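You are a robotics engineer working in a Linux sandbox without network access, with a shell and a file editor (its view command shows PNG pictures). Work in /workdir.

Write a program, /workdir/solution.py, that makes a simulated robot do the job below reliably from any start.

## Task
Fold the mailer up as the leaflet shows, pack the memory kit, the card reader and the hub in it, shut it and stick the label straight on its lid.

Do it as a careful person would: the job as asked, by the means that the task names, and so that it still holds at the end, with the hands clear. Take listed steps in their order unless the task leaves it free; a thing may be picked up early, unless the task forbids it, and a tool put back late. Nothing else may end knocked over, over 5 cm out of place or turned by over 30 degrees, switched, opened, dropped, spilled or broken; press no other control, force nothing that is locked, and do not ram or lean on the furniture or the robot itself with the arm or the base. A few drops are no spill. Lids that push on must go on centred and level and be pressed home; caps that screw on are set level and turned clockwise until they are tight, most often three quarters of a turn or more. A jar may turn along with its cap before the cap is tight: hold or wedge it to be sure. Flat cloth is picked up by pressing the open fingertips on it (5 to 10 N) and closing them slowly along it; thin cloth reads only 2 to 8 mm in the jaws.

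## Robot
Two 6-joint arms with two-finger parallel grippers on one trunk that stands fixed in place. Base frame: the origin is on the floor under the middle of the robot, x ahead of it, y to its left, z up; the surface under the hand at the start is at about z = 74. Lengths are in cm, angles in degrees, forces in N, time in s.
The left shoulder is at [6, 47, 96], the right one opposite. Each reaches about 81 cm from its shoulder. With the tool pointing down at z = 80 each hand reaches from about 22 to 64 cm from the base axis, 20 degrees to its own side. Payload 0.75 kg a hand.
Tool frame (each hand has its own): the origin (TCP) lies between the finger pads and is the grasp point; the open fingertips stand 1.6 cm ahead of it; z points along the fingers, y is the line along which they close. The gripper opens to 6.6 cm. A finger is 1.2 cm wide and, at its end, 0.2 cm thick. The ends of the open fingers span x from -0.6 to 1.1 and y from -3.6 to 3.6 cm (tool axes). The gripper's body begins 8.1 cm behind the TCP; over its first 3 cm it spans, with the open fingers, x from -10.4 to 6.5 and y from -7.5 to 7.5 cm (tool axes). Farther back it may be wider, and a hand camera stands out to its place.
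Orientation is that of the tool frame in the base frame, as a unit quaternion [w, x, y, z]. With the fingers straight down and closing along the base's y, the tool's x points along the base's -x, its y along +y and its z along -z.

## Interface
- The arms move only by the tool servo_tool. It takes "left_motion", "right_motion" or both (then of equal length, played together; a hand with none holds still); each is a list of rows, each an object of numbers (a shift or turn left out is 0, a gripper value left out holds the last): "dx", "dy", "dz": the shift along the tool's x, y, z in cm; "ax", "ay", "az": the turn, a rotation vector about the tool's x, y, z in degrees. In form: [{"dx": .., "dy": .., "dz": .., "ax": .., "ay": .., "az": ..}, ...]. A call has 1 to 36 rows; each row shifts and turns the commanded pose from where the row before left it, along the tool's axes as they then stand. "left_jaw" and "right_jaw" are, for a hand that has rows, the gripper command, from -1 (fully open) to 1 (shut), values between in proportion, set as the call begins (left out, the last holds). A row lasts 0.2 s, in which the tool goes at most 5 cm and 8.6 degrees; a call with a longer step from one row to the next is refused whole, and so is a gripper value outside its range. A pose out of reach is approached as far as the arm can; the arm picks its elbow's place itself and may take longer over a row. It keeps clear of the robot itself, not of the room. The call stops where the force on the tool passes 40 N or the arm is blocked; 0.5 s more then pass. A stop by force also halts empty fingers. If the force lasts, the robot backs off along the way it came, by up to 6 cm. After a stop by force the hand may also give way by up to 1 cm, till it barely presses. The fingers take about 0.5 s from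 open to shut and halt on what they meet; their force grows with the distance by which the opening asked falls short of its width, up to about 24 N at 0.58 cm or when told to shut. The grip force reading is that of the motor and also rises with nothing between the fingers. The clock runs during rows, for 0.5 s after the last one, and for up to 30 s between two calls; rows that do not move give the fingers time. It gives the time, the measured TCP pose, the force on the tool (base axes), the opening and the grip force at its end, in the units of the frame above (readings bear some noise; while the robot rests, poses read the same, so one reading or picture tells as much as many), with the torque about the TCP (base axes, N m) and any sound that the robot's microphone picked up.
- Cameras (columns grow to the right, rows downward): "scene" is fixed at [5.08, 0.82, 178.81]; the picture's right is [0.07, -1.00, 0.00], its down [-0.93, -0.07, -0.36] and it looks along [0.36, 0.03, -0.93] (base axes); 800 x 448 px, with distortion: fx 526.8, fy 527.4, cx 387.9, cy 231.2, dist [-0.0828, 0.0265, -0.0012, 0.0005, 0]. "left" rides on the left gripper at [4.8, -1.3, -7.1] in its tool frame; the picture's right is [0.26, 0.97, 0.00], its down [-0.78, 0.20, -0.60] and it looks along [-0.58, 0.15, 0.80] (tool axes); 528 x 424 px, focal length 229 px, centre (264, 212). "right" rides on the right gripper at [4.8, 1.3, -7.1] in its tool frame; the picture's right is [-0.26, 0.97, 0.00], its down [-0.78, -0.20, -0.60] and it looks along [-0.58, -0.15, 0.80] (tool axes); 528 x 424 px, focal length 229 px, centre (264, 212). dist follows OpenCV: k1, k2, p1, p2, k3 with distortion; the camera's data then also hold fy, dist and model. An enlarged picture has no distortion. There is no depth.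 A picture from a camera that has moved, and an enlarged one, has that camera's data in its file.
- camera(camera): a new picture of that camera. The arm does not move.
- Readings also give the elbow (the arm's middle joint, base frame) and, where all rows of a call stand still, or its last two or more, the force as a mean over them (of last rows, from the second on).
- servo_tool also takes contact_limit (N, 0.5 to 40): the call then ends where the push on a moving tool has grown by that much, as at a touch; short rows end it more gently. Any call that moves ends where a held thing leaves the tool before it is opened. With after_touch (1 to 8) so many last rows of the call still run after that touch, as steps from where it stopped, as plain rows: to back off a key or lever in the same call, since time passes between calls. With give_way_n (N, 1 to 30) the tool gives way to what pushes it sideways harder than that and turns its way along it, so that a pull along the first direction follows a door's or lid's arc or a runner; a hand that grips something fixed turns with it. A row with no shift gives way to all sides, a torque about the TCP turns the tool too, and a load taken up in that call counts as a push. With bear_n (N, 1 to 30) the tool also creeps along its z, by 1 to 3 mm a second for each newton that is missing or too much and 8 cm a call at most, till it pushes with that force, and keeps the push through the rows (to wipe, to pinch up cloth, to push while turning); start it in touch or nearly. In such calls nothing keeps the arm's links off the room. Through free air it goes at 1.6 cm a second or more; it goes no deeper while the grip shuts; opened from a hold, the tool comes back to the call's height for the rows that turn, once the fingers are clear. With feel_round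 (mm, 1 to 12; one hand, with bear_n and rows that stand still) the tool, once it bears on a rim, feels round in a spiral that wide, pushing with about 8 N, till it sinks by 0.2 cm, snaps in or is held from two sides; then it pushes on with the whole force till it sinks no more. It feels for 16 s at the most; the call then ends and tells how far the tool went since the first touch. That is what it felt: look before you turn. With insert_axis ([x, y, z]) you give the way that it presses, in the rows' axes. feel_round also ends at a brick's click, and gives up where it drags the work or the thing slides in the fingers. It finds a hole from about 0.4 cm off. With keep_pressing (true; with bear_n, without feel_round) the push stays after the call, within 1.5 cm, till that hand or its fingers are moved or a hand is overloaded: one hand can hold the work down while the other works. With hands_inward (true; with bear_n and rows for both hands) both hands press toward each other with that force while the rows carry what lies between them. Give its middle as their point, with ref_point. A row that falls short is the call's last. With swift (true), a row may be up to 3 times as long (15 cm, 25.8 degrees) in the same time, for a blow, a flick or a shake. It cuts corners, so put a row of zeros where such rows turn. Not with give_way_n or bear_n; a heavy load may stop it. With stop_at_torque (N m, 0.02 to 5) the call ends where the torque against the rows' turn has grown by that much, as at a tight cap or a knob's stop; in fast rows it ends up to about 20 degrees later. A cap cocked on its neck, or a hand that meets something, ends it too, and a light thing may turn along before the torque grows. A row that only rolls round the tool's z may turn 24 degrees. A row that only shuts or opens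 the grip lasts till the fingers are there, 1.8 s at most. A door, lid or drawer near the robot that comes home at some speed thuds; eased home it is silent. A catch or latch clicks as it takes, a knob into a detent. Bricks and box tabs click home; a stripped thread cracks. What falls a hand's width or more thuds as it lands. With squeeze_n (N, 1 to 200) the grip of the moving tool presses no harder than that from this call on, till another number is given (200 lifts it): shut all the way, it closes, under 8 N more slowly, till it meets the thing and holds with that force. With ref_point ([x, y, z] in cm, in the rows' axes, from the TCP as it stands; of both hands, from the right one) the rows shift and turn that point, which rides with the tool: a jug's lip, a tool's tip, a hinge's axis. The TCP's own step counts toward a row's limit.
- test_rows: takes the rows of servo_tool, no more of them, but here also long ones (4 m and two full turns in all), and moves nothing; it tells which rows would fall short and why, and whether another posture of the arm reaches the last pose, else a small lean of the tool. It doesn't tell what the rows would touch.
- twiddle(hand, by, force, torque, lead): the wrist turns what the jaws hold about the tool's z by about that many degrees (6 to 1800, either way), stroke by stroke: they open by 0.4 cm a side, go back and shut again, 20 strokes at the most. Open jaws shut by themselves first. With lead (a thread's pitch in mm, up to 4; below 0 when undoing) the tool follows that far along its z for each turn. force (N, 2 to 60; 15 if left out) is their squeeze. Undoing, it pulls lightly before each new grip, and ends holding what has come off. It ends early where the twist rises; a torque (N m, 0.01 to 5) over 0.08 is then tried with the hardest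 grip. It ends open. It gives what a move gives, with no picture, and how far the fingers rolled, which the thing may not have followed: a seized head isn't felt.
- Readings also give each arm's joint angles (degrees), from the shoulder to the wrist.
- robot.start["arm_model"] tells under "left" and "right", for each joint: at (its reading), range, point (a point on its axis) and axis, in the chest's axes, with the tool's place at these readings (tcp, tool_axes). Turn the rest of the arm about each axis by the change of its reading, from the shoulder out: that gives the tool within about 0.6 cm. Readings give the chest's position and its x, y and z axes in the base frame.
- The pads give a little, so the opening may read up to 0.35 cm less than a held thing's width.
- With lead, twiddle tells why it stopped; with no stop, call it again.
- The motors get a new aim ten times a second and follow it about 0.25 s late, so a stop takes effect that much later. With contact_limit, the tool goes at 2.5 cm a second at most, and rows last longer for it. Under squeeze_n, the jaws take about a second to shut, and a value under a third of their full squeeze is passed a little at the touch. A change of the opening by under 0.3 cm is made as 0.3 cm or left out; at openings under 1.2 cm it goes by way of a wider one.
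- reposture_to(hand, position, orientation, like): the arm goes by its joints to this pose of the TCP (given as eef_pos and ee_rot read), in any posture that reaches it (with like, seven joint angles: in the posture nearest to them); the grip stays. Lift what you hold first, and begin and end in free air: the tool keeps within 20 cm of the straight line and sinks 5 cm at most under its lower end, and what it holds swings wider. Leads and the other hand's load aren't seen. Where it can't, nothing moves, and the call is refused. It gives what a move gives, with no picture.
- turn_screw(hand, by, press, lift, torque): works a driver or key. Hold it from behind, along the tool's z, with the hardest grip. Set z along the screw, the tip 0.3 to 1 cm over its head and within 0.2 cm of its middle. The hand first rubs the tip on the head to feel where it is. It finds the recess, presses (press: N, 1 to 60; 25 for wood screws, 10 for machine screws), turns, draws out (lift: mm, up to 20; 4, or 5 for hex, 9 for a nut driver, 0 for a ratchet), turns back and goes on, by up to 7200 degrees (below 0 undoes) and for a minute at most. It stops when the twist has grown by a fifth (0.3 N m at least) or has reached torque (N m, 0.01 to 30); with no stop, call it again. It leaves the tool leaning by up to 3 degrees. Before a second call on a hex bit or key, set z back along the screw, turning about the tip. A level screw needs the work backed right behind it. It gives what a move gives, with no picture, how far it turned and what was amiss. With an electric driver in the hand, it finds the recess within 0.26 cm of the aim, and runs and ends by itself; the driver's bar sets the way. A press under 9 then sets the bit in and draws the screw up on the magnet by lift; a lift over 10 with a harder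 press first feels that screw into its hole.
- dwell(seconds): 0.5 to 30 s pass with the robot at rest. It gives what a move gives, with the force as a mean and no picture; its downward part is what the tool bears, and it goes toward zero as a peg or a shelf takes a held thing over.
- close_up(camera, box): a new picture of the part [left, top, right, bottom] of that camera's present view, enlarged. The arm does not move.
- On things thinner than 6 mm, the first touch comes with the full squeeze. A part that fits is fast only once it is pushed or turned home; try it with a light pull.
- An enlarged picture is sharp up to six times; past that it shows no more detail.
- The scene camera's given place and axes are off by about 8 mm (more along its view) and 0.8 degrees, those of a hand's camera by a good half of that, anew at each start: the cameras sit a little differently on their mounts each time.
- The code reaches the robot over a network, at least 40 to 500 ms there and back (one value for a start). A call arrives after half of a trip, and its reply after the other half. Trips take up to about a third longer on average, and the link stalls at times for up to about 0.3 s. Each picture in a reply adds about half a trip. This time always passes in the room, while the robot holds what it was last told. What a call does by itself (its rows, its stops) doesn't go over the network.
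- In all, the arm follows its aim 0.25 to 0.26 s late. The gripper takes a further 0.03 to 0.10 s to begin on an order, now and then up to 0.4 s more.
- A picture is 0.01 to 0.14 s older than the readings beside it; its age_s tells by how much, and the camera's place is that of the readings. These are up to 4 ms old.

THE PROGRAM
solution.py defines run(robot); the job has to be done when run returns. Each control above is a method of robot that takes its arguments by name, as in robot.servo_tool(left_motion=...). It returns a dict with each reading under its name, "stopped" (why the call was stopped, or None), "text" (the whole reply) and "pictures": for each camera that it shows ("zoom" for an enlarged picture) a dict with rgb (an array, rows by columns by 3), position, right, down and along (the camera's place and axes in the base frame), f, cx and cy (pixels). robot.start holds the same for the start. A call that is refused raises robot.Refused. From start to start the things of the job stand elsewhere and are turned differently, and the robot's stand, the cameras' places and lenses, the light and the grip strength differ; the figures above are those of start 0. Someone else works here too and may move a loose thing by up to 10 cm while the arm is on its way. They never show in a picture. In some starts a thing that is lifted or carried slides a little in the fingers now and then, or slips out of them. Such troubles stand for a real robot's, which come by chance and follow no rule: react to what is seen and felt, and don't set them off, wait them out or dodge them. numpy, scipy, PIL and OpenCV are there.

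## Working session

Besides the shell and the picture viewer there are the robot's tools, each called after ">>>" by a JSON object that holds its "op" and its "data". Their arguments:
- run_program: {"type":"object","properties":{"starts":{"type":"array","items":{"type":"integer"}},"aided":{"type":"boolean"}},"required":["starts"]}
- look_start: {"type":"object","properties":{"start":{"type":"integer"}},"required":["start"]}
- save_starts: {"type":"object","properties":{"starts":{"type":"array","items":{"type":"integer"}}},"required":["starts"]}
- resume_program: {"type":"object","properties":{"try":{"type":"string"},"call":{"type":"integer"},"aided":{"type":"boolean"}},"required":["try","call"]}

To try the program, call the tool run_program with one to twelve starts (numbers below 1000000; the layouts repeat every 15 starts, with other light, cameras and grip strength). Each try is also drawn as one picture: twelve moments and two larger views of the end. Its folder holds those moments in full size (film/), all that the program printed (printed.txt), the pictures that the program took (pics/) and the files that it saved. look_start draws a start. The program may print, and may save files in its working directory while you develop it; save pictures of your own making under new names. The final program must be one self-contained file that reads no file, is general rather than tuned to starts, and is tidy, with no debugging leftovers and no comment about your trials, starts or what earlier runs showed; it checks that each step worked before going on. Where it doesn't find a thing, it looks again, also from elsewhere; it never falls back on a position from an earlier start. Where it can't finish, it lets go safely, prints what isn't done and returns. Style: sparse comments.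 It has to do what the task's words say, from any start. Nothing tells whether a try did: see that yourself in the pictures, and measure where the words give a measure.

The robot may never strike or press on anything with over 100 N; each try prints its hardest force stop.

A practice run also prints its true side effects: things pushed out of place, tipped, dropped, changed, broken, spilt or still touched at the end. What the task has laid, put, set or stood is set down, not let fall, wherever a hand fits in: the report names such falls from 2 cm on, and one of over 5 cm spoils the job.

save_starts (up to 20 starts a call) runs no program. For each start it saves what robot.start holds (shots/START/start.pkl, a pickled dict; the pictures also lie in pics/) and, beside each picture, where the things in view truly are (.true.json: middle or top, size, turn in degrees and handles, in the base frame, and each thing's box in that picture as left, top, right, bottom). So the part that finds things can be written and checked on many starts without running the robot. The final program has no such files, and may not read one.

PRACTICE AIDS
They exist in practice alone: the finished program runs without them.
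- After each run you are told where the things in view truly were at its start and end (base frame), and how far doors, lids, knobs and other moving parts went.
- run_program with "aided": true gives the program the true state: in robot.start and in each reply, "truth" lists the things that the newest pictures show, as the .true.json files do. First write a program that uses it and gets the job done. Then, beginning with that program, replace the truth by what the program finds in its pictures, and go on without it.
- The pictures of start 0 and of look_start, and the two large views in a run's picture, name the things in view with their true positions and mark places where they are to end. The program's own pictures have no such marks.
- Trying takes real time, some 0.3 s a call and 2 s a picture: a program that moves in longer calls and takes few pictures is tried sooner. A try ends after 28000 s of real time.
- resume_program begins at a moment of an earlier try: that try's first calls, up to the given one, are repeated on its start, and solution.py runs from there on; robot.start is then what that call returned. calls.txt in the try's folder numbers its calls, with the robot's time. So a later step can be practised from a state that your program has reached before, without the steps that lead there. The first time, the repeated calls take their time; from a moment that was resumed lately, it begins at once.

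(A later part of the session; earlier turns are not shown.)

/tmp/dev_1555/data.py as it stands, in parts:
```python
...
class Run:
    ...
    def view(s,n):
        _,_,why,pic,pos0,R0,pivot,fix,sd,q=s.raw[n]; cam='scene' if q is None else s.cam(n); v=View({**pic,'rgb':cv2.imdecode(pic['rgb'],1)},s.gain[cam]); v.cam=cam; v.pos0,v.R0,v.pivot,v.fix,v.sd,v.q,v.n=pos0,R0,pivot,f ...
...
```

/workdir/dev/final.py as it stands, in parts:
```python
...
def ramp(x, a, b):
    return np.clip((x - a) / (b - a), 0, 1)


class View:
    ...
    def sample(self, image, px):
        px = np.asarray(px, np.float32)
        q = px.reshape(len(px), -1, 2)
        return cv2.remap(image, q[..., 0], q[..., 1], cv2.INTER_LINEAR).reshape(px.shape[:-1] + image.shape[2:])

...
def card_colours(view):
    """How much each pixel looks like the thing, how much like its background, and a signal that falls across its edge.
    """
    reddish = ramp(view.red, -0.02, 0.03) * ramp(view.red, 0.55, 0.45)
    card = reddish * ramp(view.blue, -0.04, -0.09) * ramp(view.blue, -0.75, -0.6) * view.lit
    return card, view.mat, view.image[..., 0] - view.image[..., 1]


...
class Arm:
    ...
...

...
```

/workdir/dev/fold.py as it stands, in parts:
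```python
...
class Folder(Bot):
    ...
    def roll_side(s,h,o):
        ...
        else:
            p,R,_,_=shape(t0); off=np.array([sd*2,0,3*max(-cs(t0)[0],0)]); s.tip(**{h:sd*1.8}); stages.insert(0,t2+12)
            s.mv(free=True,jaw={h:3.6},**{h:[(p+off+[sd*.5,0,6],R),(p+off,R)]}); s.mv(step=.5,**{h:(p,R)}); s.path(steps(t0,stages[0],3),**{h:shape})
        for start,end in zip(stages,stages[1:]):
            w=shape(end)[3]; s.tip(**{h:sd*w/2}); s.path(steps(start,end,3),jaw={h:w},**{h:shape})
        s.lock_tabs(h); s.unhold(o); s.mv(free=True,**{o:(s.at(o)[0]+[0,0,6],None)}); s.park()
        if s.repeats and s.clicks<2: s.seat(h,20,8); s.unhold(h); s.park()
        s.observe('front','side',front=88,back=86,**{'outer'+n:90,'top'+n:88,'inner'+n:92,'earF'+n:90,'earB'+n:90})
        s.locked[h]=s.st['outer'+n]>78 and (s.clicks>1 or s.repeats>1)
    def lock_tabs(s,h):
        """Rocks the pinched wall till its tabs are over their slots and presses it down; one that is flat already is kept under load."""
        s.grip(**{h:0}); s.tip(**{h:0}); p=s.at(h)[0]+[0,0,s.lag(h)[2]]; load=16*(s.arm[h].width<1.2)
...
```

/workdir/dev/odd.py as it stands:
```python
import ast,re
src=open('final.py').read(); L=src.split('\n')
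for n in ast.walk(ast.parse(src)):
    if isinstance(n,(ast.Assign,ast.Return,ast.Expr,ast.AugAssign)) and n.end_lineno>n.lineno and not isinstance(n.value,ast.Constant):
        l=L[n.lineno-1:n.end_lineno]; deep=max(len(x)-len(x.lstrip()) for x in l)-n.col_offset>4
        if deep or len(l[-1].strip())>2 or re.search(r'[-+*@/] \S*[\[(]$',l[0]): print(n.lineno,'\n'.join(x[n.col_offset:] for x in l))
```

```bash
cd /workdir; sed -n 620,1025p solution.py; sed -n 1719,1846p solution.py
```

```text
    outline = finger_outline(width)
    x = np.zeros(6)
    r = np.arange(len(outline))
    grey = np.float32(grey / np.percentile(grey, 70))

    def project(x, P):
        return view.pixel((P - eye[0] - x[3:]) @ rotation(x[:3]) @ eye[1])

    for reach in (44, 36, 30, 20, 12, 8, 5, 3):
        px = project(x, outline[:, :3])
        t = project(x, outline[:, :3] + 0.01 * outline[:, 3:6]) - px
        n = np.c_[-t[:, 1], t[:, 0]] * outline[:, 6:]
        n /= np.linalg.norm(n, axis=1)[:, None]
        k = np.arange(-reach - 4, reach + 5.0)
        g = view.sample(grey, px[:, None] + n[:, None] * k[:, None])
        j = np.arange(4, len(k) - 4)
        step = (g[:, j + 2] - g[:, j - 2]) * (g[:, j - 3] < 0.58) * (g[:, j + 3] > 0.62)
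        best = (step / (1 + (k[j] / reach) ** 2)).argmax(1)
        w = best[:, None] + 4 + np.arange(-2, 3)
        e = np.maximum(g[r[:, None], w + 1] - g[r[:, None], w - 1], 0) ** 2 + 1e-09
        ok = step[r, best] > 0.18
        px = px + n * ((e * k[w]).sum(1) / e.sum(1))[:, None]

        def residual(x, ok=ok, px=px, n=n):
            return ((project(x, outline[ok, :3]) - px[ok]) * n[ok]).sum(1) / 0.7

        fit = least_squares(
            lambda x: np.r_[residual(x), x / MOUNT_SD], x, loss='soft_l1', f_scale=reach / 3, max_nfev=8
        )
        x = fit.x
    return x, residual


RANGES = dict(
    front=(0, 96), back=(0, 96), lid=(-60, 96), flap=(0, 104), outer=(0, 92), top=(-10, 96), inner=(0, 110),
    ear=(-72, 112), wing=(0, 120)
)


def usual_folds():
    """Groups of hinges and the angles at which they are apt to rest together."""
    out = [
        dict(back=b, lid=l)
        for b, l in ((0, 0), (0, 20), (4, 45), (30, 45), (60, 0), (70, -36), (86, -38), (90, 50), (90, 90))
    ]
    out += [dict(front=f, earFL=e, earFR=e) for f, e in ((0, 0), (45, 0), (70, 0), (86, -8), (92, -35))]
    rolls = (
        (0, 0, 0), (0, 0, 14), (0, 0, 35), (33, 0, 18), (50, 5, 30), (52, 30, 45), (52, 55, 60), (70, 70, 80),
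        (90, 85, 95)
    )
    return out + [{'outer' + n: a, 'top' + n: b, 'inner' + n: c} for n in 'LR' for a, b, c in rolls]


def match_folds(views, before, expected):
    """The mailer's place and the angles of its hinges; those that the pictures leave open stay as expected."""
    hoped = {**before, **expected}
    start = [v.fix.copy() for v in views]
    loose = {k: (1 if k in expected else 0.5 if before[k] else 0.05) / (4 if k[:3] == 'top' else 1) for k in HINGES}

    def refine(state, slack, reaches):
        for v, fix in zip(views, start):
            v.fix = fix.copy()
        state = MAILER.fit(views, state, dict(x=1, y=1, yaw=3, **{k: slack * loose[k] for k in HINGES}), reaches)[0]
        return {k: 0.0 if k in HINGES and abs(a) < 1 else a for k, a in state.items()}

    def surprise(k, a):
        if k in expected:
            return min(abs(a - hoped[k]) * 1.5, abs(a - before[k]) * 1.5 + 10, 40)
        return min(abs(a - before[k]) * (2 if before[k] else 10), 150)

    def cost(state):
        frames = MAILER.frames(state)
        return sum(k.misfit(frames) for k in sketches) + sum(surprise(k, state[k]) for k in HINGES)

    sketches = [Sketch(v) for v in views]
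    places = [refine(MAILER.search(views, hoped, span, turn), 2, (16, 10, 6, 4)) for span, turn in ((2, 12), (12, 39))]
    state = min(hoped, *places, key=cost)
    for _ in range(2):
        state = refine(state, 3, (10, 6, 4))
        sketches = [Sketch(v) for v in views]
        for change in usual_folds():
            state = min(state, {**state, **change}, key=cost)
        for k in HINGES:
            low, high = RANGES[k.rstrip('FBLR')]
            children = [n for n in HINGES if PANELS[n][0] == k and n[:3] in ('lid', 'top', 'inn', 'fla')]
            state = min(
                [state] + [{**state, k: a} for a in (before[k], hoped[k], *np.linspace(low, high, 17))], key=cost
            )
            nudges = [d for d in (0, -6, -3, 3, 6) if low - 1 < state[k] + d < high + 1 or not d]
            options = [
                {**state, k: state[k] + d, **{n: state[n] - d * follow for n in children}}
                for d in nudges
                for follow in (0, 1)
            ]
            state = min(options, key=cost)
    return refine(state, 4, (6, 4, 3))


# Motion

FRICTION = np.array([0.3, 0.58, 0.53, 0.28, 0.18, 0.36])
STIFF = np.radians([71, 250, 240, 60, 75, 16])
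HANDS = 'left', 'right'
SIDE = {'left': -1, 'right': 1}
OPEN = 6.6
FULL_SQUEEZE = 200


class Stuck(Exception):
    """The job cannot go on."""


class Arm:
    """Turns poses and forces into commands that allow for the sag, friction and give of the joints."""

    def __init__(self, name, start):
        self.name = name
        self.model = Chain(start['arm_model'][name], np.array(start['chest position']))
        self.chain = self.model
        self.read(start)
        self.aim = self.joints.copy()
        self.slip = np.array([0, -1.0, 0, 0, 0, 0])
        self.force = np.zeros(3)
        self.tip = np.array([0.32, 0, 1.6])
        self.sent = self.model.fk(self.command(self.aim))
        view = View(start['pictures'][name])
        p, R = self.model.fk(self.joints)
        self.eye = R.T @ (view.position - p), R.T @ view.axes
        self.fix = np.zeros(15)

    def corrected(self, fix):
        chain = copy.copy(self.model)
        chain.at = chain.at - fix[:6]
        chain.point = chain.point + fix[12:]
        chain.tcp = chain.tcp + fix[12:]
        return chain

    def camera(self, q, fix=None):
        fix = self.fix if fix is None else fix
        p, R = self.corrected(fix).fk(q)
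        return p + R @ (self.eye[0] + fix[9:12]), R @ rotation(fix[6:9]) @ self.eye[1], p

    def read(self, r):
        q = np.array(r[self.name + '_joint angles'])[[0, 1, 3, 4, 5, 6]]
        self.raw = np.array(r[self.name + '_eef_pos']), quat_matrix(r[self.name + '_ee_rot'])
        self.joints = 0.5 * (q + self.model.ik(self.raw, q))
        self.width = r[self.name + '_grip_width']

    def command(self, q):
        p, R, points, axes = self.model.frames(q)

        def torque(x, f, n=6):
            return np.einsum('ij,ij->i', np.cross(x - points, f), axes) / 100 * (np.arange(6) < n)

        weights = (points[2], 4, 2), (points[4], 5, 4), (p - 12 * R[:, 2], 1, 6)
        sag = sum(torque(x, [0, 0, -w], n) for x, w, n in weights)
        return q + FRICTION * self.slip + (torque(p + R @ self.tip, self.force) - sag) / STIFF

    def step(self, pose, force):
        q = self.chain.ik(pose, self.aim)
        self.slip = np.clip(self.slip + (q - self.aim) / 0.12, -1, 1)
        self.aim = q
        self.force = force
        return self.model.fk(self.command(q))

    def row(self, to):
        p, R = self.sent
        self.sent = to
        return dict(
            zip(('dx', 'dy', 'dz', 'ax', 'ay', 'az'), map(float, (*R.T @ (to[0] - p), *rotation_vector(R.T @ to[1]))))
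        )

    def pose(self):
        return self.chain.fk(self.aim)

    def now(self):
        return self.chain.fk(self.joints)


def line(a, b, n):
    d = rotation_vector(a[1].T @ b[1])
    return [(a[0] + (b[0] - a[0]) * t, a[1] @ rotation(d * t)) for t in np.arange(1, n + 1) / n]


def rows_between(a, b, step, turn):
    return int(np.ceil(max(np.linalg.norm(b[0] - a[0]) / step, np.linalg.norm(rotation_vector(a[1].T @ b[1])) / turn)))


def steps(a, b, step):
    return np.linspace(a, b, int(np.ceil(abs(b - a) / step)) + 1)[1:]


class Mover:
    """Moves the fingertips through points given in the mailer's frame."""

    clicks = 0
    carrying = False
    scene_sd = 0.8, 0.8

    def __init__(self, robot):
        self.robot = robot
        self.reading = robot.start
        self.arm = {hand: Arm(hand, self.reading) for hand in HANDS}
        self.state = dict(x=36.0, y=4.0, yaw=-90.0, **dict.fromkeys(HINGES, 0.0))
        self.scene_fix = np.zeros(6)
        self.scene = self.reading['pictures']['scene']
        self.gain = {k: white_balance(pic) for k, pic in self.reading['pictures'].items()}
        self.held = {}
        self.locked = {}
        self.frame()

    def frame(self, state=None):
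        state = state or self.state
        self.origin = np.array([state['x'], state['y'], TABLE])
        self.axes = turn_z(state['yaw'])

    def play(self, paths, forces, jaw=None, free=False, squeeze=None):
        """Plays the paths, pushing with the forces; returns why they were stopped, if they were."""
        grips = {hand + '_jaw': float(np.clip(1 - 2 * w / OPEN, -1, 1)) for hand, w in (jaw or {}).items()}
        if squeeze:
            grips['squeeze_n'] = squeeze
        todo = {}
        tries = 0
        for hand, v in paths.items():
            arm = self.arm[hand]
            todo[hand] = [
                arm.step((self.origin + self.axes @ (p - R @ arm.tip), self.axes @ R), f)
                for (p, R), f in zip(v, forces[hand])
            ]
        while any(todo.values()):
            last = {hand: self.arm[hand].sent for hand in todo}
            cmds = {hand: [] for hand in todo}
            for to in zip(*todo.values()):
                n = max(1, *(rows_between(last[hand], pose, 4.8, 8.4) for hand, pose in zip(todo, to)))
                for hand, pose in zip(todo, to):
                    cmds[hand] += line(last[hand], pose, n)
                    last[hand] = pose
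            before = {hand: arm.sent for hand, arm in self.arm.items()}
            self.reading = self.robot.servo_tool(
                **{hand + '_motion': [self.arm[hand].row(c) for c in v[:36]] for hand, v in cmds.items()}, **grips
            )
            stop = self.reading['stopped']
            self.clicks += self.reading['text'].count('click')
            todo = {hand: v[36:] for hand, v in cmds.items()}
            for arm in self.arm.values():
                arm.read(self.reading)
            if not stop:
                continue
            for arm in self.arm.values():
                arm.sent = arm.raw
            tries += 1
            if self.carrying or 'left the tool' not in self.reading['text'] or tries > 3:
                for arm in self.arm.values():
                    arm.aim = arm.joints.copy()
                    arm.force = np.zeros(3)
                return stop
            row = re.search('stopped in row (\\d+)', self.reading['text'])
            k = int(row[1]) - 1 if row else 0
            n = len(next(iter(cmds.values())))
            todo = {
                hand: [cmds[hand][i] if hand in cmds else before[hand] for i in [k, *range(k, n)]] for hand in HANDS
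            }
        if free:
            for hand in paths:
                arm = self.arm[hand]
                arm.sent = arm.model.fk(arm.command(arm.aim) + 0.6 * (arm.joints - arm.aim) * (np.abs(arm.slip) > 0.99))

    def at(self, hand, real=False):
        arm = self.arm[hand]
        p, R = arm.now() if real else arm.pose()
        return self.axes.T @ (p + R @ arm.tip - self.origin), self.axes.T @ R

    def lag(self, hand):
        return self.at(hand, True)[0] - self.at(hand)[0]

    def tip(self, **offsets):
        """Sets the point that is steered: a fingertip, by its offset along the line of closing."""
        for hand, y in offsets.items():
            self.arm[hand].tip = np.array([0.32, y, 1.6])

    def move(self, step=3.0, jaw=None, force=(), free=False, turn=6.0, squeeze=None, rows=2, **to):
        """Moves each named hand straight through one or more (point, axes); None stands for no change."""
        to = {hand: v if isinstance(v, list) else [v] for hand, v in to.items()}
        legs = max(map(len, to.values()))
        here = {hand: self.at(hand) for hand in to}
        paths = {hand: [] for hand in to}
        for i in range(legs):
            there = {hand: v[min(i, len(v) - 1)] for hand, v in to.items()}
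            there = {
                hand: (here[hand][0] if p is None else np.array(p, float), here[hand][1] if R is None else R)
                for hand, (p, R) in there.items()
            }
            n = max(1 if legs > 1 else rows, *(rows_between(here[hand], there[hand], step, turn) for hand in to))
            for hand in to:
                paths[hand] += line(here[hand], there[hand], n)
            here = there
        forces = {}
        for hand, v in paths.items():
            f0 = self.arm[hand].force
            f1 = self.axes @ np.array(force[hand], float) if hand in force else f0
            forces[hand] = [f0 + (f1 - f0) * min(1, (k + 1) / min(len(v), 4)) for k in range(len(v))]
        return self.play(paths, forces, jaw, free, squeeze)

    def path(self, values, jaw=None, **arcs):
        """Moves each named hand along its function of A, which gives (point, axes, force)."""
        ways = {hand: [f(a) for a in values] for hand, f in arcs.items()}
        return self.play(
            {hand: [(np.array(p[0], float), p[1]) for p in v] for hand, v in ways.items()},
            {hand: [self.axes @ np.array(p[2], float) for p in v] for hand, v in ways.items()}, jaw
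        )

    def press(self, **forces):
        return self.move(rows=4, force=forces, **{hand: (None, None) for hand in forces})

    def grip(self, **widths):
        return self.move(rows=3, jaw=widths, **{hand: (None, None) for hand in widths})

    def land(self, **to):
        for z in (4, 1.2):
            self.move(
                free=True, step=2 if z == 4 else 1, **{hand: (np.add(p, [0, 0, z]), R) for hand, (p, R) in to.items()}
            )
        return self.move(step=0.4, **to)

    def feel(self, hand, p, R):
        """Touches the table and corrects the arm's height by it."""
        p = np.array([p[0], p[1], 0.0])
        arm = self.arm[hand]
        self.land(**{hand: (p + [0, 0, 0.3], R)})
        for z in (-0.2, -0.5, -0.8):
            self.move(step=0.15, force={hand: (0, 0, -4)}, **{hand: (p + [0, 0, z], R)})
            if self.lag(hand)[2] > 0.15:
                break
        dz = self.at(hand, True)[0][2]
        arm.fix[14] -= dz
        arm.chain = arm.corrected(arm.fix)
        self.move(force={hand: (0, 0, -1)}, **{hand: (p, R)})

    def hand_view(self, hand, sd=(0.3, 0.15)):
        arm = self.arm[hand]
        reply = self.robot.camera(camera=hand)
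        view = View(reply['pictures'][hand], self.gain[hand], sd)
        view.joints = arm.joints.copy()
        view.position, view.axes, view.pivot = arm.camera(view.joints)
        return view

    def scene_view(self, centre=None, size=None):
        if centre is None:
            pic = self.robot.camera(camera='scene')['pictures']['scene']
        else:
            view = View(self.scene)
            view.fix = self.scene_fix
            x, y = view.project(np.array(centre, float))
            rows, cols = view.shape
            dy = min(view.pic['f'] * size / view.local(centre)[2] / 2, rows / 2)
            dx = dy * cols / rows
            x = np.clip(x, dx, cols - dx)
            y = np.clip(y, dy, rows - dy)
            box = [int(x - dx), int(y - dy), int(x + dx), int(y + dy)]
            pic = self.robot.close_up(camera='scene', box=box)['pictures']['zoom']
        view = View(pic, self.gain['scene'], self.scene_sd)
        view.fix = self.scene_fix.copy()
        return view


# Folding


def outward(hand, lean=0, tilt=0, roll=0):
    return tool_axes(90 - SIDE[hand] * (90 + roll), SIDE[hand] * lean, tilt)


def across(hand, lean=0, tilt=0):
    return tool_axes(-90, SIDE[hand] * lean, tilt)


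def letter(hand):
    return hand[0].upper()


def proud(R, normal, length):
    """How far the last stretch of the shut fingers stands out from their tip along a normal."""
    x, y, z = normal @ R
    return max(abs(x) * (0.6 + 0.3 * t) + abs(y) * (0.2 + 0.4 * t) - z * t for t in (0, length))


VIEWPOINTS = {
    'side': (17, -2, 15, outward, 20), 'front': (11, -6, 14, across, 12), 'end': (19, -6, 12, across, 8),
    'rear': (16, 12, 13, outward, 20), 'aft': (18, 4, 14, outward, 20)
}


def viewpoint(hand, kind='side'):
    u, v, z, facing, lean = VIEWPOINTS[kind]
    return np.array([SIDE[hand] * u, v, z], float), facing(hand, lean)


WALL_JAW = 2.75
LABEL_SPOT = np.array([1, -0.3, 6.65])
LABEL_GRIP = np.array([1.6, -3.1, 0])
LABEL_TOOL = turn_z(-10) @ across('right', 70)


class Folder(Mover):
    """The folding moves: one hand works while the other holds the mailer down."""

# Where the mailer is to lie

PLATFORM = dict(x=-1, y=0, yaw=0), (20, 200), 9.3
PICKING_ROOM = 11, 15
PLACES = np.array([(x, y) for x in np.arange(31, 42.1) for y in np.arange(-16, 20.1)])
TURNS = np.arange(-102, -77, 4.0)


def box_distance(P, box):
    pose, half, top = box
    d = np.abs((P[..., :2] - [pose['x'], pose['y']]) @ turn_z(pose['yaw'])[:2, :2]) - half
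    a, b, c = d[..., 0], d[..., 1], P[..., 2] - top
    outside = np.sqrt(np.maximum(a, 0) ** 2 + np.maximum(b, 0) ** 2 + np.maximum(c, 0) ** 2)
    inside = np.minimum(np.maximum(np.maximum(a, b), c), 0)
    return (outside + inside).min(-1)


def placed(P, xy, yaw):
    return P @ turn_z(yaw).T + np.c_[xy, np.zeros(len(xy))][:, None]


def card_points(state):
    by_name = panel_frames(state)
    frames = [by_name[n] for n in PANELS]
    return np.array([frames[int(i)][0] @ [u, v, 0.15] + frames[int(i)][1] for i, u, v in MAILER.edges[::2, :3]])


def penalty(margin, yaw):
    return (
        np.maximum(2.5 - margin, 0) ** 2 / 2 + (np.maximum(np.abs(yaw + 90) - 4, 0) / 12) ** 4 + np.abs(yaw + 90) / 200
    )


class Rehearsal(Folder):
    """Goes through a step without the robot, to learn how much room and reach it takes."""

    picks = False

    def __init__(self, state, step, hands):
        self.state = dict(state)
        self.hands = hands
        self.axes = np.eye(3)
        self.held = {}
        self.locked = {}
        self.now = {hand: viewpoint(hand) for hand in HANDS}
        self.poses = {hand: [(*self.now[hand], OPEN)] for hand in HANDS}
        self.arm = {
            hand: SimpleNamespace(tip=np.array([0.32, 0, 1.6]), force=np.zeros(3), width=OPEN) for hand in HANDS
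        }
        self.card = card_points(state)
        for _ in range(3):
            step.rehearsed(self, *hands)
            if step.move != step.rehearsed or step.done(self):
                break
        P = np.vstack([hand_parts(hand, w) @ R.T + p for hand in HANDS for p, R, w in self.poses[hand][::2]])
        P = P[(P[:, 2] < 12.5) & (np.hypot(P[:, 0] / 1.4, P[:, 1]) > 8)]
        self.swept = P[np.unique(np.round(P / 0.8), axis=0, return_index=True)[1]]

    def at(self, hand, real=False):
        return self.now[hand][0] + self.now[hand][1] @ self.arm[hand].tip, self.now[hand][1]

    def play(self, paths, forces, jaw=None, free=False, squeeze=None):
        self.clicks = 2
        for hand, v in paths.items():
            arm = self.arm[hand]
            arm.width = (jaw or {}).get(hand, arm.width)
            self.poses[hand] += [(p - R @ arm.tip, R, arm.width) for p, R in v]
            self.now[hand] = self.poses[hand][-1][:2]

    def feel(self, hand, p, R):
        self.land(**{hand: (np.r_[p[:2], 0], R)})

    def pinch(self, hand):
        return True

    def bear_down(self, hand, arc, angle, goal):
        self.path([goal], **{hand: arc})
        return goal

    def observe(self, *kinds, **expected):
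        self.take_views(kinds)
        self.state.update(expected)

    def hand_view(self, hand):
        return None

    def pack(self, hand, other):
        self.picks = True
        self.item_path(hand)
        self.land(**{hand: ((0, 0, 0.7), outward(hand))})

    def margin(self, job, xy, yaw):
        """The least clearance or spare reach, in cm, with the mailer at each of the places xy."""
        out = [job.card_margin(self.card, xy, yaw) + 0.8]
        if self.picks:
            out.append(box_distance(placed(self.card[self.card[:, 2] > 8], xy, yaw), (job.tray, PICKING_ROOM, 30)) + 1)
        if len(self.swept):
            P = placed(self.swept, xy, yaw)
            out += [box_distance(P, PLATFORM) + 0.7] + [box_distance(P, b) for b in job.obstacles()]
        for hand, poses in self.poses.items():
            tcp = placed(np.array([q[0] for q in poses[::2]]), xy, yaw) + [0, 0, TABLE]
            along = np.array([q[1][:, 2] for q in poses[::2]]) @ turn_z(yaw).T
            out.append(job.arm[hand].model.spare(tcp, along).min(-1) + 0.5)
        return np.min(out, 0)


# The job

BASE = dict(x=0, y=0, yaw=0)
LABEL_HEIGHT = 7.5
FEEDER = np.array([(x, y, z) for x in (-6.5, 6.5) for y in (-4.5, 10.5) for z in (0, 8)])
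TRAY_VIEWS = (42, 26), (32, 38), (46, 44)
ROUND = (
    (16, -2, 20, 5, 0, 0), (15, -4, 14, 10, -15, 60), (14, -2, 11, 30, -15, 95), (13, 4, 10.5, 30, 0, 10),
    (15, 9, 13, 25, 10, -45), (17, 9, 16, 5, -5, -70), (17, 2, 10.5, -5, 0, -15), (16, -2, 14, 20, -10, 35)
)
LED_BY = {'left': HANDS, 'right': HANDS[::-1]}


def shown(fit, share=0.5):
    return fit['hits'] > 30 and fit['share'] > share


def nearest_turn(yaw, to):
    return to + (yaw - to + 90) % 180 - 90


class Job(Folder):
```

```bash
cd /workdir/dev; grep -n -A9 "^def hues" vis.py; grep -n '"""' vis.py match.py mot.py place.py | grep -E '\b(st|sd|h|o|mv|cmd)\b'; grep -n "ok=(Q" vis.py; grep -n "open(\|import\|print(" final.py
```

```text
48:def hues(v):
49-    """The colours that tell the three items apart, and those that they share: orange print and glare."""
50-    bright=v.im[...,1]/v.level; tint=v.blue+.7*v.red
51-    red=ramp(v.red,.08,.15)*ramp(tint,0,.07); blue=ramp(v.blue,.08,.15)*ramp(tint,0,.05)*(1-red)
52-    cyan=ramp(v.red,-.13,-.2)*ramp(v.blue,-.02,.03)*(1-blue)*ramp(bright+.2*ramp(v.blue,.04,.14),.6,.8); yellow=ramp(v.blue+4.5*v.red,.05,-.05)
53-    gold=ramp(v.blue-.5*np.minimum(bright-1,0)-.17*yellow*ramp(v.red,-.04,0)*ramp(bright,.9,1),-.3,-.38)*ramp(bright,.45,.55)
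54-    return red*v.lit,blue*v.lit,np.maximum(gold*yellow,cyan),np.maximum(gold,ramp(bright,1.1,1.2)*ramp(v.blue,-.18,-.12))
55-def item_colours(v):
56-    vivid=np.max(v.maps(hues),0); brown=ramp(v.red,.15,.25)*ramp(v.blue,-.1,-.2)
57-    return vivid,(1-vivid)*np.maximum(ramp(v.im[...,1],45,60),brown),vivid*100
vis.py:95:        """Fits the entries of st named in sd, and the views' fixes, to the outline."""
vis.py:121:        """The best place on a grid about st: the thing's colour inside the outline, the background's outside."""
85:        ok=(Q[:,2]>2)&(px>3).all(1)&(px<[w-4,h-4]).all(1)&(view.sample(mask,px[:,None]+n[:,None]*np.array([2,3.5])[:,None]).max(1)<.3)
8:import copy
9:import re
10:from functools import lru_cache, partial
11:from types import SimpleNamespace
13:import cv2
14:import numpy as np
15:from scipy.optimize import least_squares
16:from scipy.spatial.transform import Rotation
2383:        print(f'Stopped: {trouble}.')
2384:        print('Not done:', ', '.join(step.name for step in job.undone()))
2388:            print(f'The hands could not be taken away: {refusal}')
```

```bash
cd /workdir/dev; cp vis.py bak/vis_138.py; cp fold.py bak/fold_138.py; python - <<'E'
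def sub(f,a,b):
    t=open(f).read(); assert t.count(a)==1,(f,a,t.count(a)); open(f,'w').write(t.replace(a,b))
sub('vis.py','Fits the entries of st named in sd','Fits the entries of the state named in sd')
sub('vis.py','on a grid about st:','on a grid about the state:')
sub('vis.py',"cyan=ramp(v.red,-.13,-.2)*ramp(v.blue,-.02,.03)*(1-blue)*ramp(bright+.2*ramp(v.blue,.04,.14),.6,.8);","pale=ramp(bright+.2*ramp(v.blue,.04,.14),.6,.8); cyan=ramp(v.red,-.13,-.2)*ramp(v.blue,-.02,.03)*(1-blue)*pale;")
sub('vis.py',"gold=ramp(v.blue-.5*np.minimum(bright-1,0)-.17*yellow*ramp(v.red,-.04,0)*ramp(bright,.9,1),-.3,-.38)*ramp(bright,.45,.55)","sheen=.17*yellow*ramp(v.red,-.04,0)*ramp(bright,.9,1); gold=ramp(v.blue-.5*np.minimum(bright-1,0)-sheen,-.3,-.38)*ramp(bright,.45,.55)")
sub('vis.py',"ok=(Q[:,2]>2)&(px>3).all(1)&(px<[w-4,h-4]).all(1)&(view.sample(mask,px[:,None]+n[:,None]*np.array([2,3.5])[:,None]).max(1)<.3)","exposed=view.sample(mask,px[:,None]+n[:,None]*np.array([2,3.5])[:,None]).max(1)<.3; ok=(Q[:,2]>2)&(px>3).all(1)&(px<[w-4,h-4]).all(1)&exposed")
sub('vis.py',"How much each pixel looks like the thing, how much like its background, and a signal that falls across its edge.","How like the thing each pixel is, how like its background, and a signal that falls across its edge.")
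sub('mot.py',"along its function of A, which gives (point, axes, force).","along its arc, a function that gives (point, axes, force) for each of the values.")
sub('fold.py',"        s.locked[h]=s.st['outer'+n]>78 and (s.clicks>1 or s.repeats>1)\n","        s.locked[h]=s.st['outer'+n]>78 and (s.clicks>1 or s.repeats>1)\n        if s.locked[h] and s.clicks<2: print(f'The {h} side wall stands, but its tabs were not both heard to click.')\n")
E
python fmt.py; python odd.py; python names.py | tail -1; diff final_v2.py final.py; cp final.py final_v3.py; cp final.py ../solution.py
```

```text
2385 lines 104441 chars
2351 STEPS = [
    Step(
        'raising the front wall', Folder.front_wall, [LED_BY['left']],
        lambda job: job.state['front'] > (80.5 if job.overfolds < 3 else 70), beyond(front=35), 9
    ),
    Step('raising the back wall', Folder.back_wall, list(LED_BY.values()), beyond(back=70), beyond(back=35), 8),
    *[ear_step(hand, wall) for hand in HANDS for wall in ('front', 'back')],
    Step(
        'squaring the walls', Folder.square_walls, [LED_BY['right']], always,
        lambda job: job.state['outerL'] > 78 or min(job.state['front'], job.state['back']) > 80, 12
    ),
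    side_step('left'), side_step('right'), wing_step('right'), wing_step('left'),
    Step('folding the flap', Folder.fold_flap, [LED_BY['left']], beyond(flap=50), always), *map(pack_step, ITEMS),
    Step(
        'shutting the lid', Folder.shut, [LED_BY['left']], lambda job: job.pressed and job.state['lid'] > 78,
        beyond(lid=72), 11
    ),
    Step(
        'sticking the label on', Job.stick_label, [LED_BY['right']], lambda job: job.labelled, tries=3,
        rehearsed=Folder.lay_label, move_cost=3
    )
]
{'run'} set() set()
301,302c301
<     """How much each pixel looks like the thing, how much like its background, and a signal that falls across its edge.
<     """
---
>     """How like the thing each pixel is, how like its background, and a signal that falls across its edge."""
314,316c313,314
<     cyan = ramp(view.red, -0.13, -0.2) * ramp(view.blue, -0.02, 0.03) * (1 - blue) * ramp(
<         bright + 0.2 * ramp(view.blue, 0.04, 0.14), 0.6, 0.8
<     )
---
>     pale = ramp(bright + 0.2 * ramp(view.blue, 0.04, 0.14), 0.6, 0.8)
>     cyan = ramp(view.red, -0.13, -0.2) * ramp(view.blue, -0.02, 0.03) * (1 - blue) * pale
318,321c316,317
<     gold = ramp(
<         view.blue - 0.5 * np.minimum(bright - 1, 0) - 0.17 * yellow * ramp(view.red, -0.04, 0) * ramp(bright, 0.9, 1),
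<         -0.3, -0.38
<     ) * ramp(bright, 0.45, 0.55)
---
>     sheen = 0.17 * yellow * ramp(view.red, -0.04, 0) * ramp(bright, 0.9, 1)
>     gold = ramp(view.blue - 0.5 * np.minimum(bright - 1, 0) - sheen, -0.3, -0.38) * ramp(bright, 0.45, 0.55)
392,394c388,389
<         ok = (Q[:, 2] > 2) & (px > 3).all(1) & (px < [cols - 4, rows - 4]).all(1) & (
<             view.sample(mask, px[:, None] + n[:, None] * np.array([2, 3.5])[:, None]).max(1) < 0.3
<         )
---
>         exposed = view.sample(mask, px[:, None] + n[:, None] * np.array([2, 3.5])[:, None]).max(1) < 0.3
>         ok = (Q[:, 2] > 2) & (px > 3).all(1) & (px < [cols - 4, rows - 4]).all(1) & exposed
410c405
<         """Fits the entries of st named in sd, and the views' fixes, to the outline."""
---
>         """Fits the entries of the state named in sd, and the views' fixes, to the outline."""
453c448
<         """The best place on a grid about st: the thing's colour inside the outline, the background's outside."""
---
>         """The best place on a grid about the state: the thing's colour inside the outline, the background's outside."""
924c919
<         """Moves each named hand along its function of A, which gives (point, axes, force)."""
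---
>         """Moves each named hand along its arc, a function that gives (point, axes, force) for each of the values."""
1480a1476,1477
>         if self.locked[hand] and self.clicks < 2:
>             print(f'The {hand} side wall stands, but its tabs were not both heard to click.')
```

>>> {"op": "run_program", "data": {"starts": [219,220,221,222,223,224,225,226,227,228,229,230]}}

```text
start 219: the program ran to its end; ended at 1462 s after 731 calls; force stops 0; side effects: none; picture: runs/139_start219/film.png
truly, at the start (base frame, cm): mailer middle [37.5, 1.9, 74.1], turned -61.0 degrees; memory kit middle [53.1, 40.1, 75.2], turned -151.0 degrees; mailer inside top [37.9, 2.1, 74.3], turned -61.0 degrees; card reader middle [49.4, 46.7, 75.2], turned -151.0 degrees; hub middle [45.6, 53.3, 75.2], turned -151.0 degrees; label middle [40.6, -34.0, 81.5], turned -92.0 degrees; mailer front wall middle [30.0, -2.3, 74.1], turned to 0.0 degrees (shut 90.0, open 0.0); mailer left front ear middle [24.6, 7.8, 74.1], turned to -0.0 degrees (shut 90.0, open 0.0); mailer right front ear middle [35.6, -12.2, 74.1], turned to -0.0 degrees (shut 90.0, open 0.0); mailer left outer wall middle [31.5, 12.9, 74.1], turned to -0.0 degrees (shut 90.0, open 0.0); mailer right outer wall middle [43.6, -9.1, 74.1], turned to -0.0 degrees (shut 90.0, open 0.0); mailer left wall top middle [29.7, 16.1, 74.1], turned to 0.0 degrees (shut 90.0, open 0.0); mailer back wall middle [45.1, 6.1, 74.1], turned to -0.0 degrees (shut 90.0, open 0.0); mailer right wall top middle [45.4, -12.3, 74.1], turned to 0.0 degrees (shut 90.0, open 0.0); mailer left back ear middle [39.5, 16.0, 74.1], turned to 0.0 degrees (shut 90.0, open 0.0); mailer left inner wall middle [28.0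, 19.2, 74.1], turned to 0.0 degrees (shut 90.0, open 0.0)
truly, at the end (base frame, cm): mailer middle [34.9, 9.3, 74.1], turned -88.0 degrees; label middle [34.6, 8.4, 80.6], turned -88.0 degrees; mailer right wall top middle [35.2, 0.3, 80.6], turned to 93.7 degrees (shut 90.0, open 0.0); mailer left wall top middle [34.6, 18.3, 80.6], turned to 93.7 degrees (shut 90.0, open 0.0); mailer right outer wall middle [35.2, 0.0, 77.4], turned to 89.6 degrees (shut 90.0, open 0.0); mailer left outer wall middle [34.6, 18.6, 77.4], turned to 89.6 degrees (shut 90.0, open 0.0); mailer right lid wing middle [35.3, 1.2, 78.0], turned to 91.7 degrees (shut 90.0, open 0.0); mailer left lid wing middle [34.8, 17.4, 78.0], turned to 91.7 degrees (shut 90.0, open 0.0); mailer right inner wall middle [35.2, 0.7, 77.4], turned to 85.6 degrees (shut 90.0, open 0.0); mailer left inner wall middle [34.6, 17.9, 77.4], turned to 85.6 degrees (shut 90.0, open 0.0); mailer lid middle [34.9, 9.3, 80.4], turned to 91.5 degrees (shut 90.0, open 0.0); mailer front wall middle [29.4, 9.1, 77.4], turned to 89.4 degrees (shut 90.0, open 0.0); mailer back wall middle [40.2, 9.5, 77.4], turned to 91.0 degrees (shut 90.0, open 0.0); label feeder middle [44.9, -34.1, 77.7], turned -92.0 degrees; order tray middle [49.4, 46.7, 74.4], turned -151.0 degrees
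truly, parts that move: mailer front wall turns from 90 (shut) to 0 (open) degrees: 0 at the start, 0 to 139.8 on the way, 89.4 at the end; mailer left front ear turns from 90 (shut) to 0 (open) degrees: -0 at the start, -9.9 to 168 on the way, 89.5 at the end; mailer right front ear turns from 90 (shut) to 0 (open) degrees: -0 at the start, -9.9 to 172 on the way, 89.5 at the end; mailer left outer wall turns from 90 (shut) to 0 (open) degrees: -0 at the start, -0 to 90.6 on the way, 89.6 at the end; mailer right outer wall turns from 90 (shut) to 0 (open) degrees: -0 at the start, -0 to 90.5 on the way, 89.6 at the end; mailer left wall top turns from 90 (shut) to 0 (open) degrees: 0 at the start, -0.5 to 94.9 on the way, 93.7 at the end; mailer back wall turns from 90 (shut) to 0 (open) degrees: -0 at the start, -0 to 117.4 on the way, 91 at the end; mailer right wall top turns from 90 (shut) to 0 (open) degrees: 0 at the start, -0.6 to 99 on the way, 93.7 at the end

start 220: the program ran to its end; ended at 1448 s after 828 calls; force stops 1, the hardest at 44 N; side effects: none; picture: runs/139_start220/film.png
truly, at the start (base frame, cm): mailer middle [33.6, -12.5, 74.1], turned -66.0 degrees; memory kit middle [36.1, 35.0, 75.2], turned 68.0 degrees; mailer inside top [33.9, -12.3, 74.3], turned -66.0 degrees; card reader middle [43.1, 32.2, 75.2], turned 68.0 degrees; hub middle [50.2, 29.3, 75.2], turned 68.0 degrees; label middle [45.1, -41.2, 81.5], turned -72.0 degrees; mailer left outer wall middle [28.4, -1.0, 74.1], turned to -0.0 degrees (shut 90.0, open 0.0); mailer left front ear middle [21.1, -5.6, 74.1], turned to -0.0 degrees (shut 90.0, open 0.0); mailer front wall middle [25.7, -16.0, 74.1], turned to 0.0 degrees (shut 90.0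, open 0.0); mailer left wall top middle [26.9, 2.3, 74.1], turned to 0.0 degrees (shut 90.0, open 0.0); mailer left back ear middle [36.7, 1.4, 74.1], turned to 0.0 degrees (shut 90.0, open 0.0); mailer back wall middle [41.5, -8.9, 74.1], turned to -0.0 degrees (shut 90.0, open 0.0); mailer left inner wall middle [25.5, 5.5, 74.1], turned to 0.0 degrees (shut 90.0, open 0.0); mailer right front ear middle [30.4, -26.3, 74.1], turned to -0.0 degrees (shut 90.0, open 0.0); mailer right outer wall middle [38.7, -24.0, 74.1], turned to -0.0 degrees (shut 90.0, open 0.0); mailer left lid wing middle [44.9, 4.2, 74.1], turned to 0.0 degrees (shut 90.0, open 0.0)
truly, at the end (base frame, cm): mailer middle [34.3, 7.8, 74.1], turned -88.0 degrees; label middle [34.2, 7.1, 80.6], turned -88.0 degrees; mailer right wall top middle [34.6, -1.3, 80.7], turned to 87.0 degrees (shut 90.0, open 0.0); mailer left wall top middle [34.1, 16.8, 80.6], turned to 94.6 degrees (shut 90.0, open 0.0); mailer right outer wall middle [34.6, -1.6, 77.4], turned to 89.6 degrees (shut 90.0, open 0.0); mailer left outer wall middle [34.1, 17.1, 77.4], turned to 89.6 degrees (shut 90.0, open 0.0); mailer right lid wing middle [34.7, -0.4, 78.0], turned to 91.1 degrees (shut 90.0, open 0.0); mailer left lid wing middle [34.3, 15.9, 78.0], turned to 91.3 degrees (shut 90.0, open 0.0); mailer right inner wall middle [34.6, -0.9, 77.5], turned to 92.4 degrees (shut 90.0, open 0.0); mailer left inner wall middle [34.1, 16.4, 77.4], turned to 84.7 degrees (shut 90.0, open 0.0); mailer lid middle [34.4, 7.8, 80.4], turned to 91.5 degrees (shut 90.0, open 0.0); order tray middle [43.2, 32.1, 74.4], turned 68.0 degrees; mailer front wall middle [28.9, 7.6, 77.4], turned to 89.4 degrees (shut 90.0, open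 0.0); mailer back wall middle [39.7, 7.9, 77.4], turned to 91.0 degrees (shut 90.0, open 0.0); label feeder middle [49.2, -39.9, 77.7], turned -72.0 degrees; mailer leaflet middle [77.5, -6.0, 87.3], turned -84.0 degrees
truly, parts that move: mailer left outer wall turns from 90 (shut) to 0 (open) degrees: -0 at the start, -0.6 to 90.5 on the way, 89.6 at the end; mailer left front ear turns from 90 (shut) to 0 (open) degrees: -0 at the start, -20.6 to 168.3 on the way, 89.5 at the end; mailer front wall turns from 90 (shut) to 0 (open) degrees: 0 at the start, 0 to 143.8 on the way, 89.4 at the end; mailer left wall top turns from 90 (shut) to 0 (open) degrees: 0 at the start, 0 to 98.3 on the way, 94.6 at the end; mailer left back ear turns from 90 (shut) to 0 (open) degrees: 0 at the start, -42.8 to 167.1 on the way, 89.5 at the end; mailer back wall turns from 90 (shut) to 0 (open) degrees: -0 at the start, -0 to 113.7 on the way, 91 at the end; mailer left inner wall turns from 90 (shut) to 0 (open) degrees: 0 at the start, 0 to 106.2 on the way, 84.7 at the end; mailer right front ear turns from 90 (shut) to 0 (open) degrees: -0 at the start, -20.6 to 172 on the way, 89.5 at the end

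start 221: the program ran to its end; ended at 1339 s after 762 calls; force stops 1, the hardest at 40 N; side effects: none; picture: runs/139_start221/film.png
truly, at the start (base frame, cm): mailer middle [38.1, -1.3, 74.1], turned -87.0 degrees; memory kit middle [49.5, 37.5, 75.2], turned 132.0 degrees; mailer inside top [38.5, -1.3, 74.3], turned -87.0 degrees; card reader middle [55.2, 42.5, 75.2], turned 132.0 degrees; hub middle [60.9, 47.6, 75.2], turned 132.0 degrees; label middle [47.0, -33.7, 81.5], turned -108.0 degrees; mailer front wall middle [29.5, -1.7, 74.1], turned to 0.0 degrees (shut 90.0, open 0.0); mailer right front ear middle [30.2, -13.1, 74.1], turned to -0.0 degrees (shut 90.0, open 0.0); mailer left front ear middle [29.1, 9.7, 74.1], turned to -0.0 degrees (shut 90.0, open 0.0); mailer right outer wall middle [38.7, -13.9, 74.1], turned to -0.0 degrees (shut 90.0, open 0.0); mailer left outer wall middle [37.5, 11.3, 74.1], turned to -0.0 degrees (shut 90.0, open 0.0); mailer right wall top middle [38.9, -17.5, 74.1], turned to 0.0 degrees (shut 90.0, open 0.0); mailer back wall middle [46.8, -0.9, 74.1], turned to -0.0 degrees (shut 90.0, open 0.0); mailer left wall top middle [37.3, 14.9, 74.1], turned to 0.0 degrees (shut 90.0, open 0.0); mailer left inner wall middle [37.2, 18.4, 74.1], turned to 0.0 degrees (shut 90.0, open 0.0); mailer right back ear middle [47.2, -12.2, 74.1], turned to 0.0 degrees (shut 90.0, open 0.0)
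truly, at the end (base frame, cm): label middle [35.6, 10.8, 80.6], turned -87.0 degrees; mailer right wall top middle [35.9, 2.5, 80.6], turned to 93.7 degrees (shut 90.0, open 0.0); mailer left wall top middle [34.7, 20.5, 80.6], turned to 93.7 degrees (shut 90.0, open 0.0); mailer right outer wall middle [36.0, 2.2, 77.4], turned to 89.6 degrees (shut 90.0, open 0.0); mailer left outer wall middle [34.7, 20.8, 77.4], turned to 89.6 degrees (shut 90.0, open 0.0); mailer right lid wing middle [36.0, 3.3, 78.0], turned to 89.6 degrees (shut 90.0, open 0.0); mailer left lid wing middle [34.9, 19.6, 78.0], turned to 91.6 degrees (shut 90.0, open 0.0); mailer right inner wall middle [35.9, 2.9, 77.4], turned to 85.6 degrees (shut 90.0, open 0.0); mailer left inner wall middle [34.7, 20.1, 77.4], turned to 85.6 degrees (shut 90.0, open 0.0); mailer lid middle [35.4, 11.5, 80.4], turned to 91.5 degrees (shut 90.0, open 0.0); mailer front wall middle [29.9, 11.1, 77.4], turned to 89.4 degrees (shut 90.0, open 0.0); mailer tuck flap middle [30.2, 11.1, 77.3], turned to 88.1 degrees (shut 90.0, open 0.0); mailer back wall middle [40.6, 11.9, 77.4], turned to 91.0 degrees (shut 90.0, open 0.0); order tray middle [55.2, 42.5, 74.4], turned 132.0 degrees; label feeder middle [51.1, -35.0, 77.7], turned -108.0 degrees
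truly, parts that move: mailer front wall turns from 90 (shut) to 0 (open) degrees: 0 at the start, 0 to 153 on the way, 89.4 at the end; mailer right front ear turns from 90 (shut) to 0 (open) degrees: -0 at the start, -50.3 to 172 on the way, 89.5 at the end; mailer left front ear turns from 90 (shut) to 0 (open) degrees: -0 at the start, -50.3 to 168.9 on the way, 89.5 at the end; mailer right outer wall turns from 90 (shut) to 0 (open) degrees: -0 at the start, -0 to 90.4 on the way, 89.6 at the end; mailer left outer wall turns from 90 (shut) to 0 (open) degrees: -0 at the start, -0.7 to 90.4 on the way, 89.6 at the end; mailer right wall top turns from 90 (shut) to 0 (open) degrees: 0 at the start, -0.1 to 98.2 on the way, 93.7 at the end; mailer back wall turns from 90 (shut) to 0 (open) degrees: -0 at the start, -0 to 109.7 on the way, 91 at the end; mailer left wall top turns from 90 (shut) to 0 (open) degrees: 0 at the start, -1 to 99.2 on the way, 93.7 at the end

start 222: the program ran to its end; ended at 1306 s after 756 calls; force stops 0; side effects: none; picture: runs/139_start222/film.png
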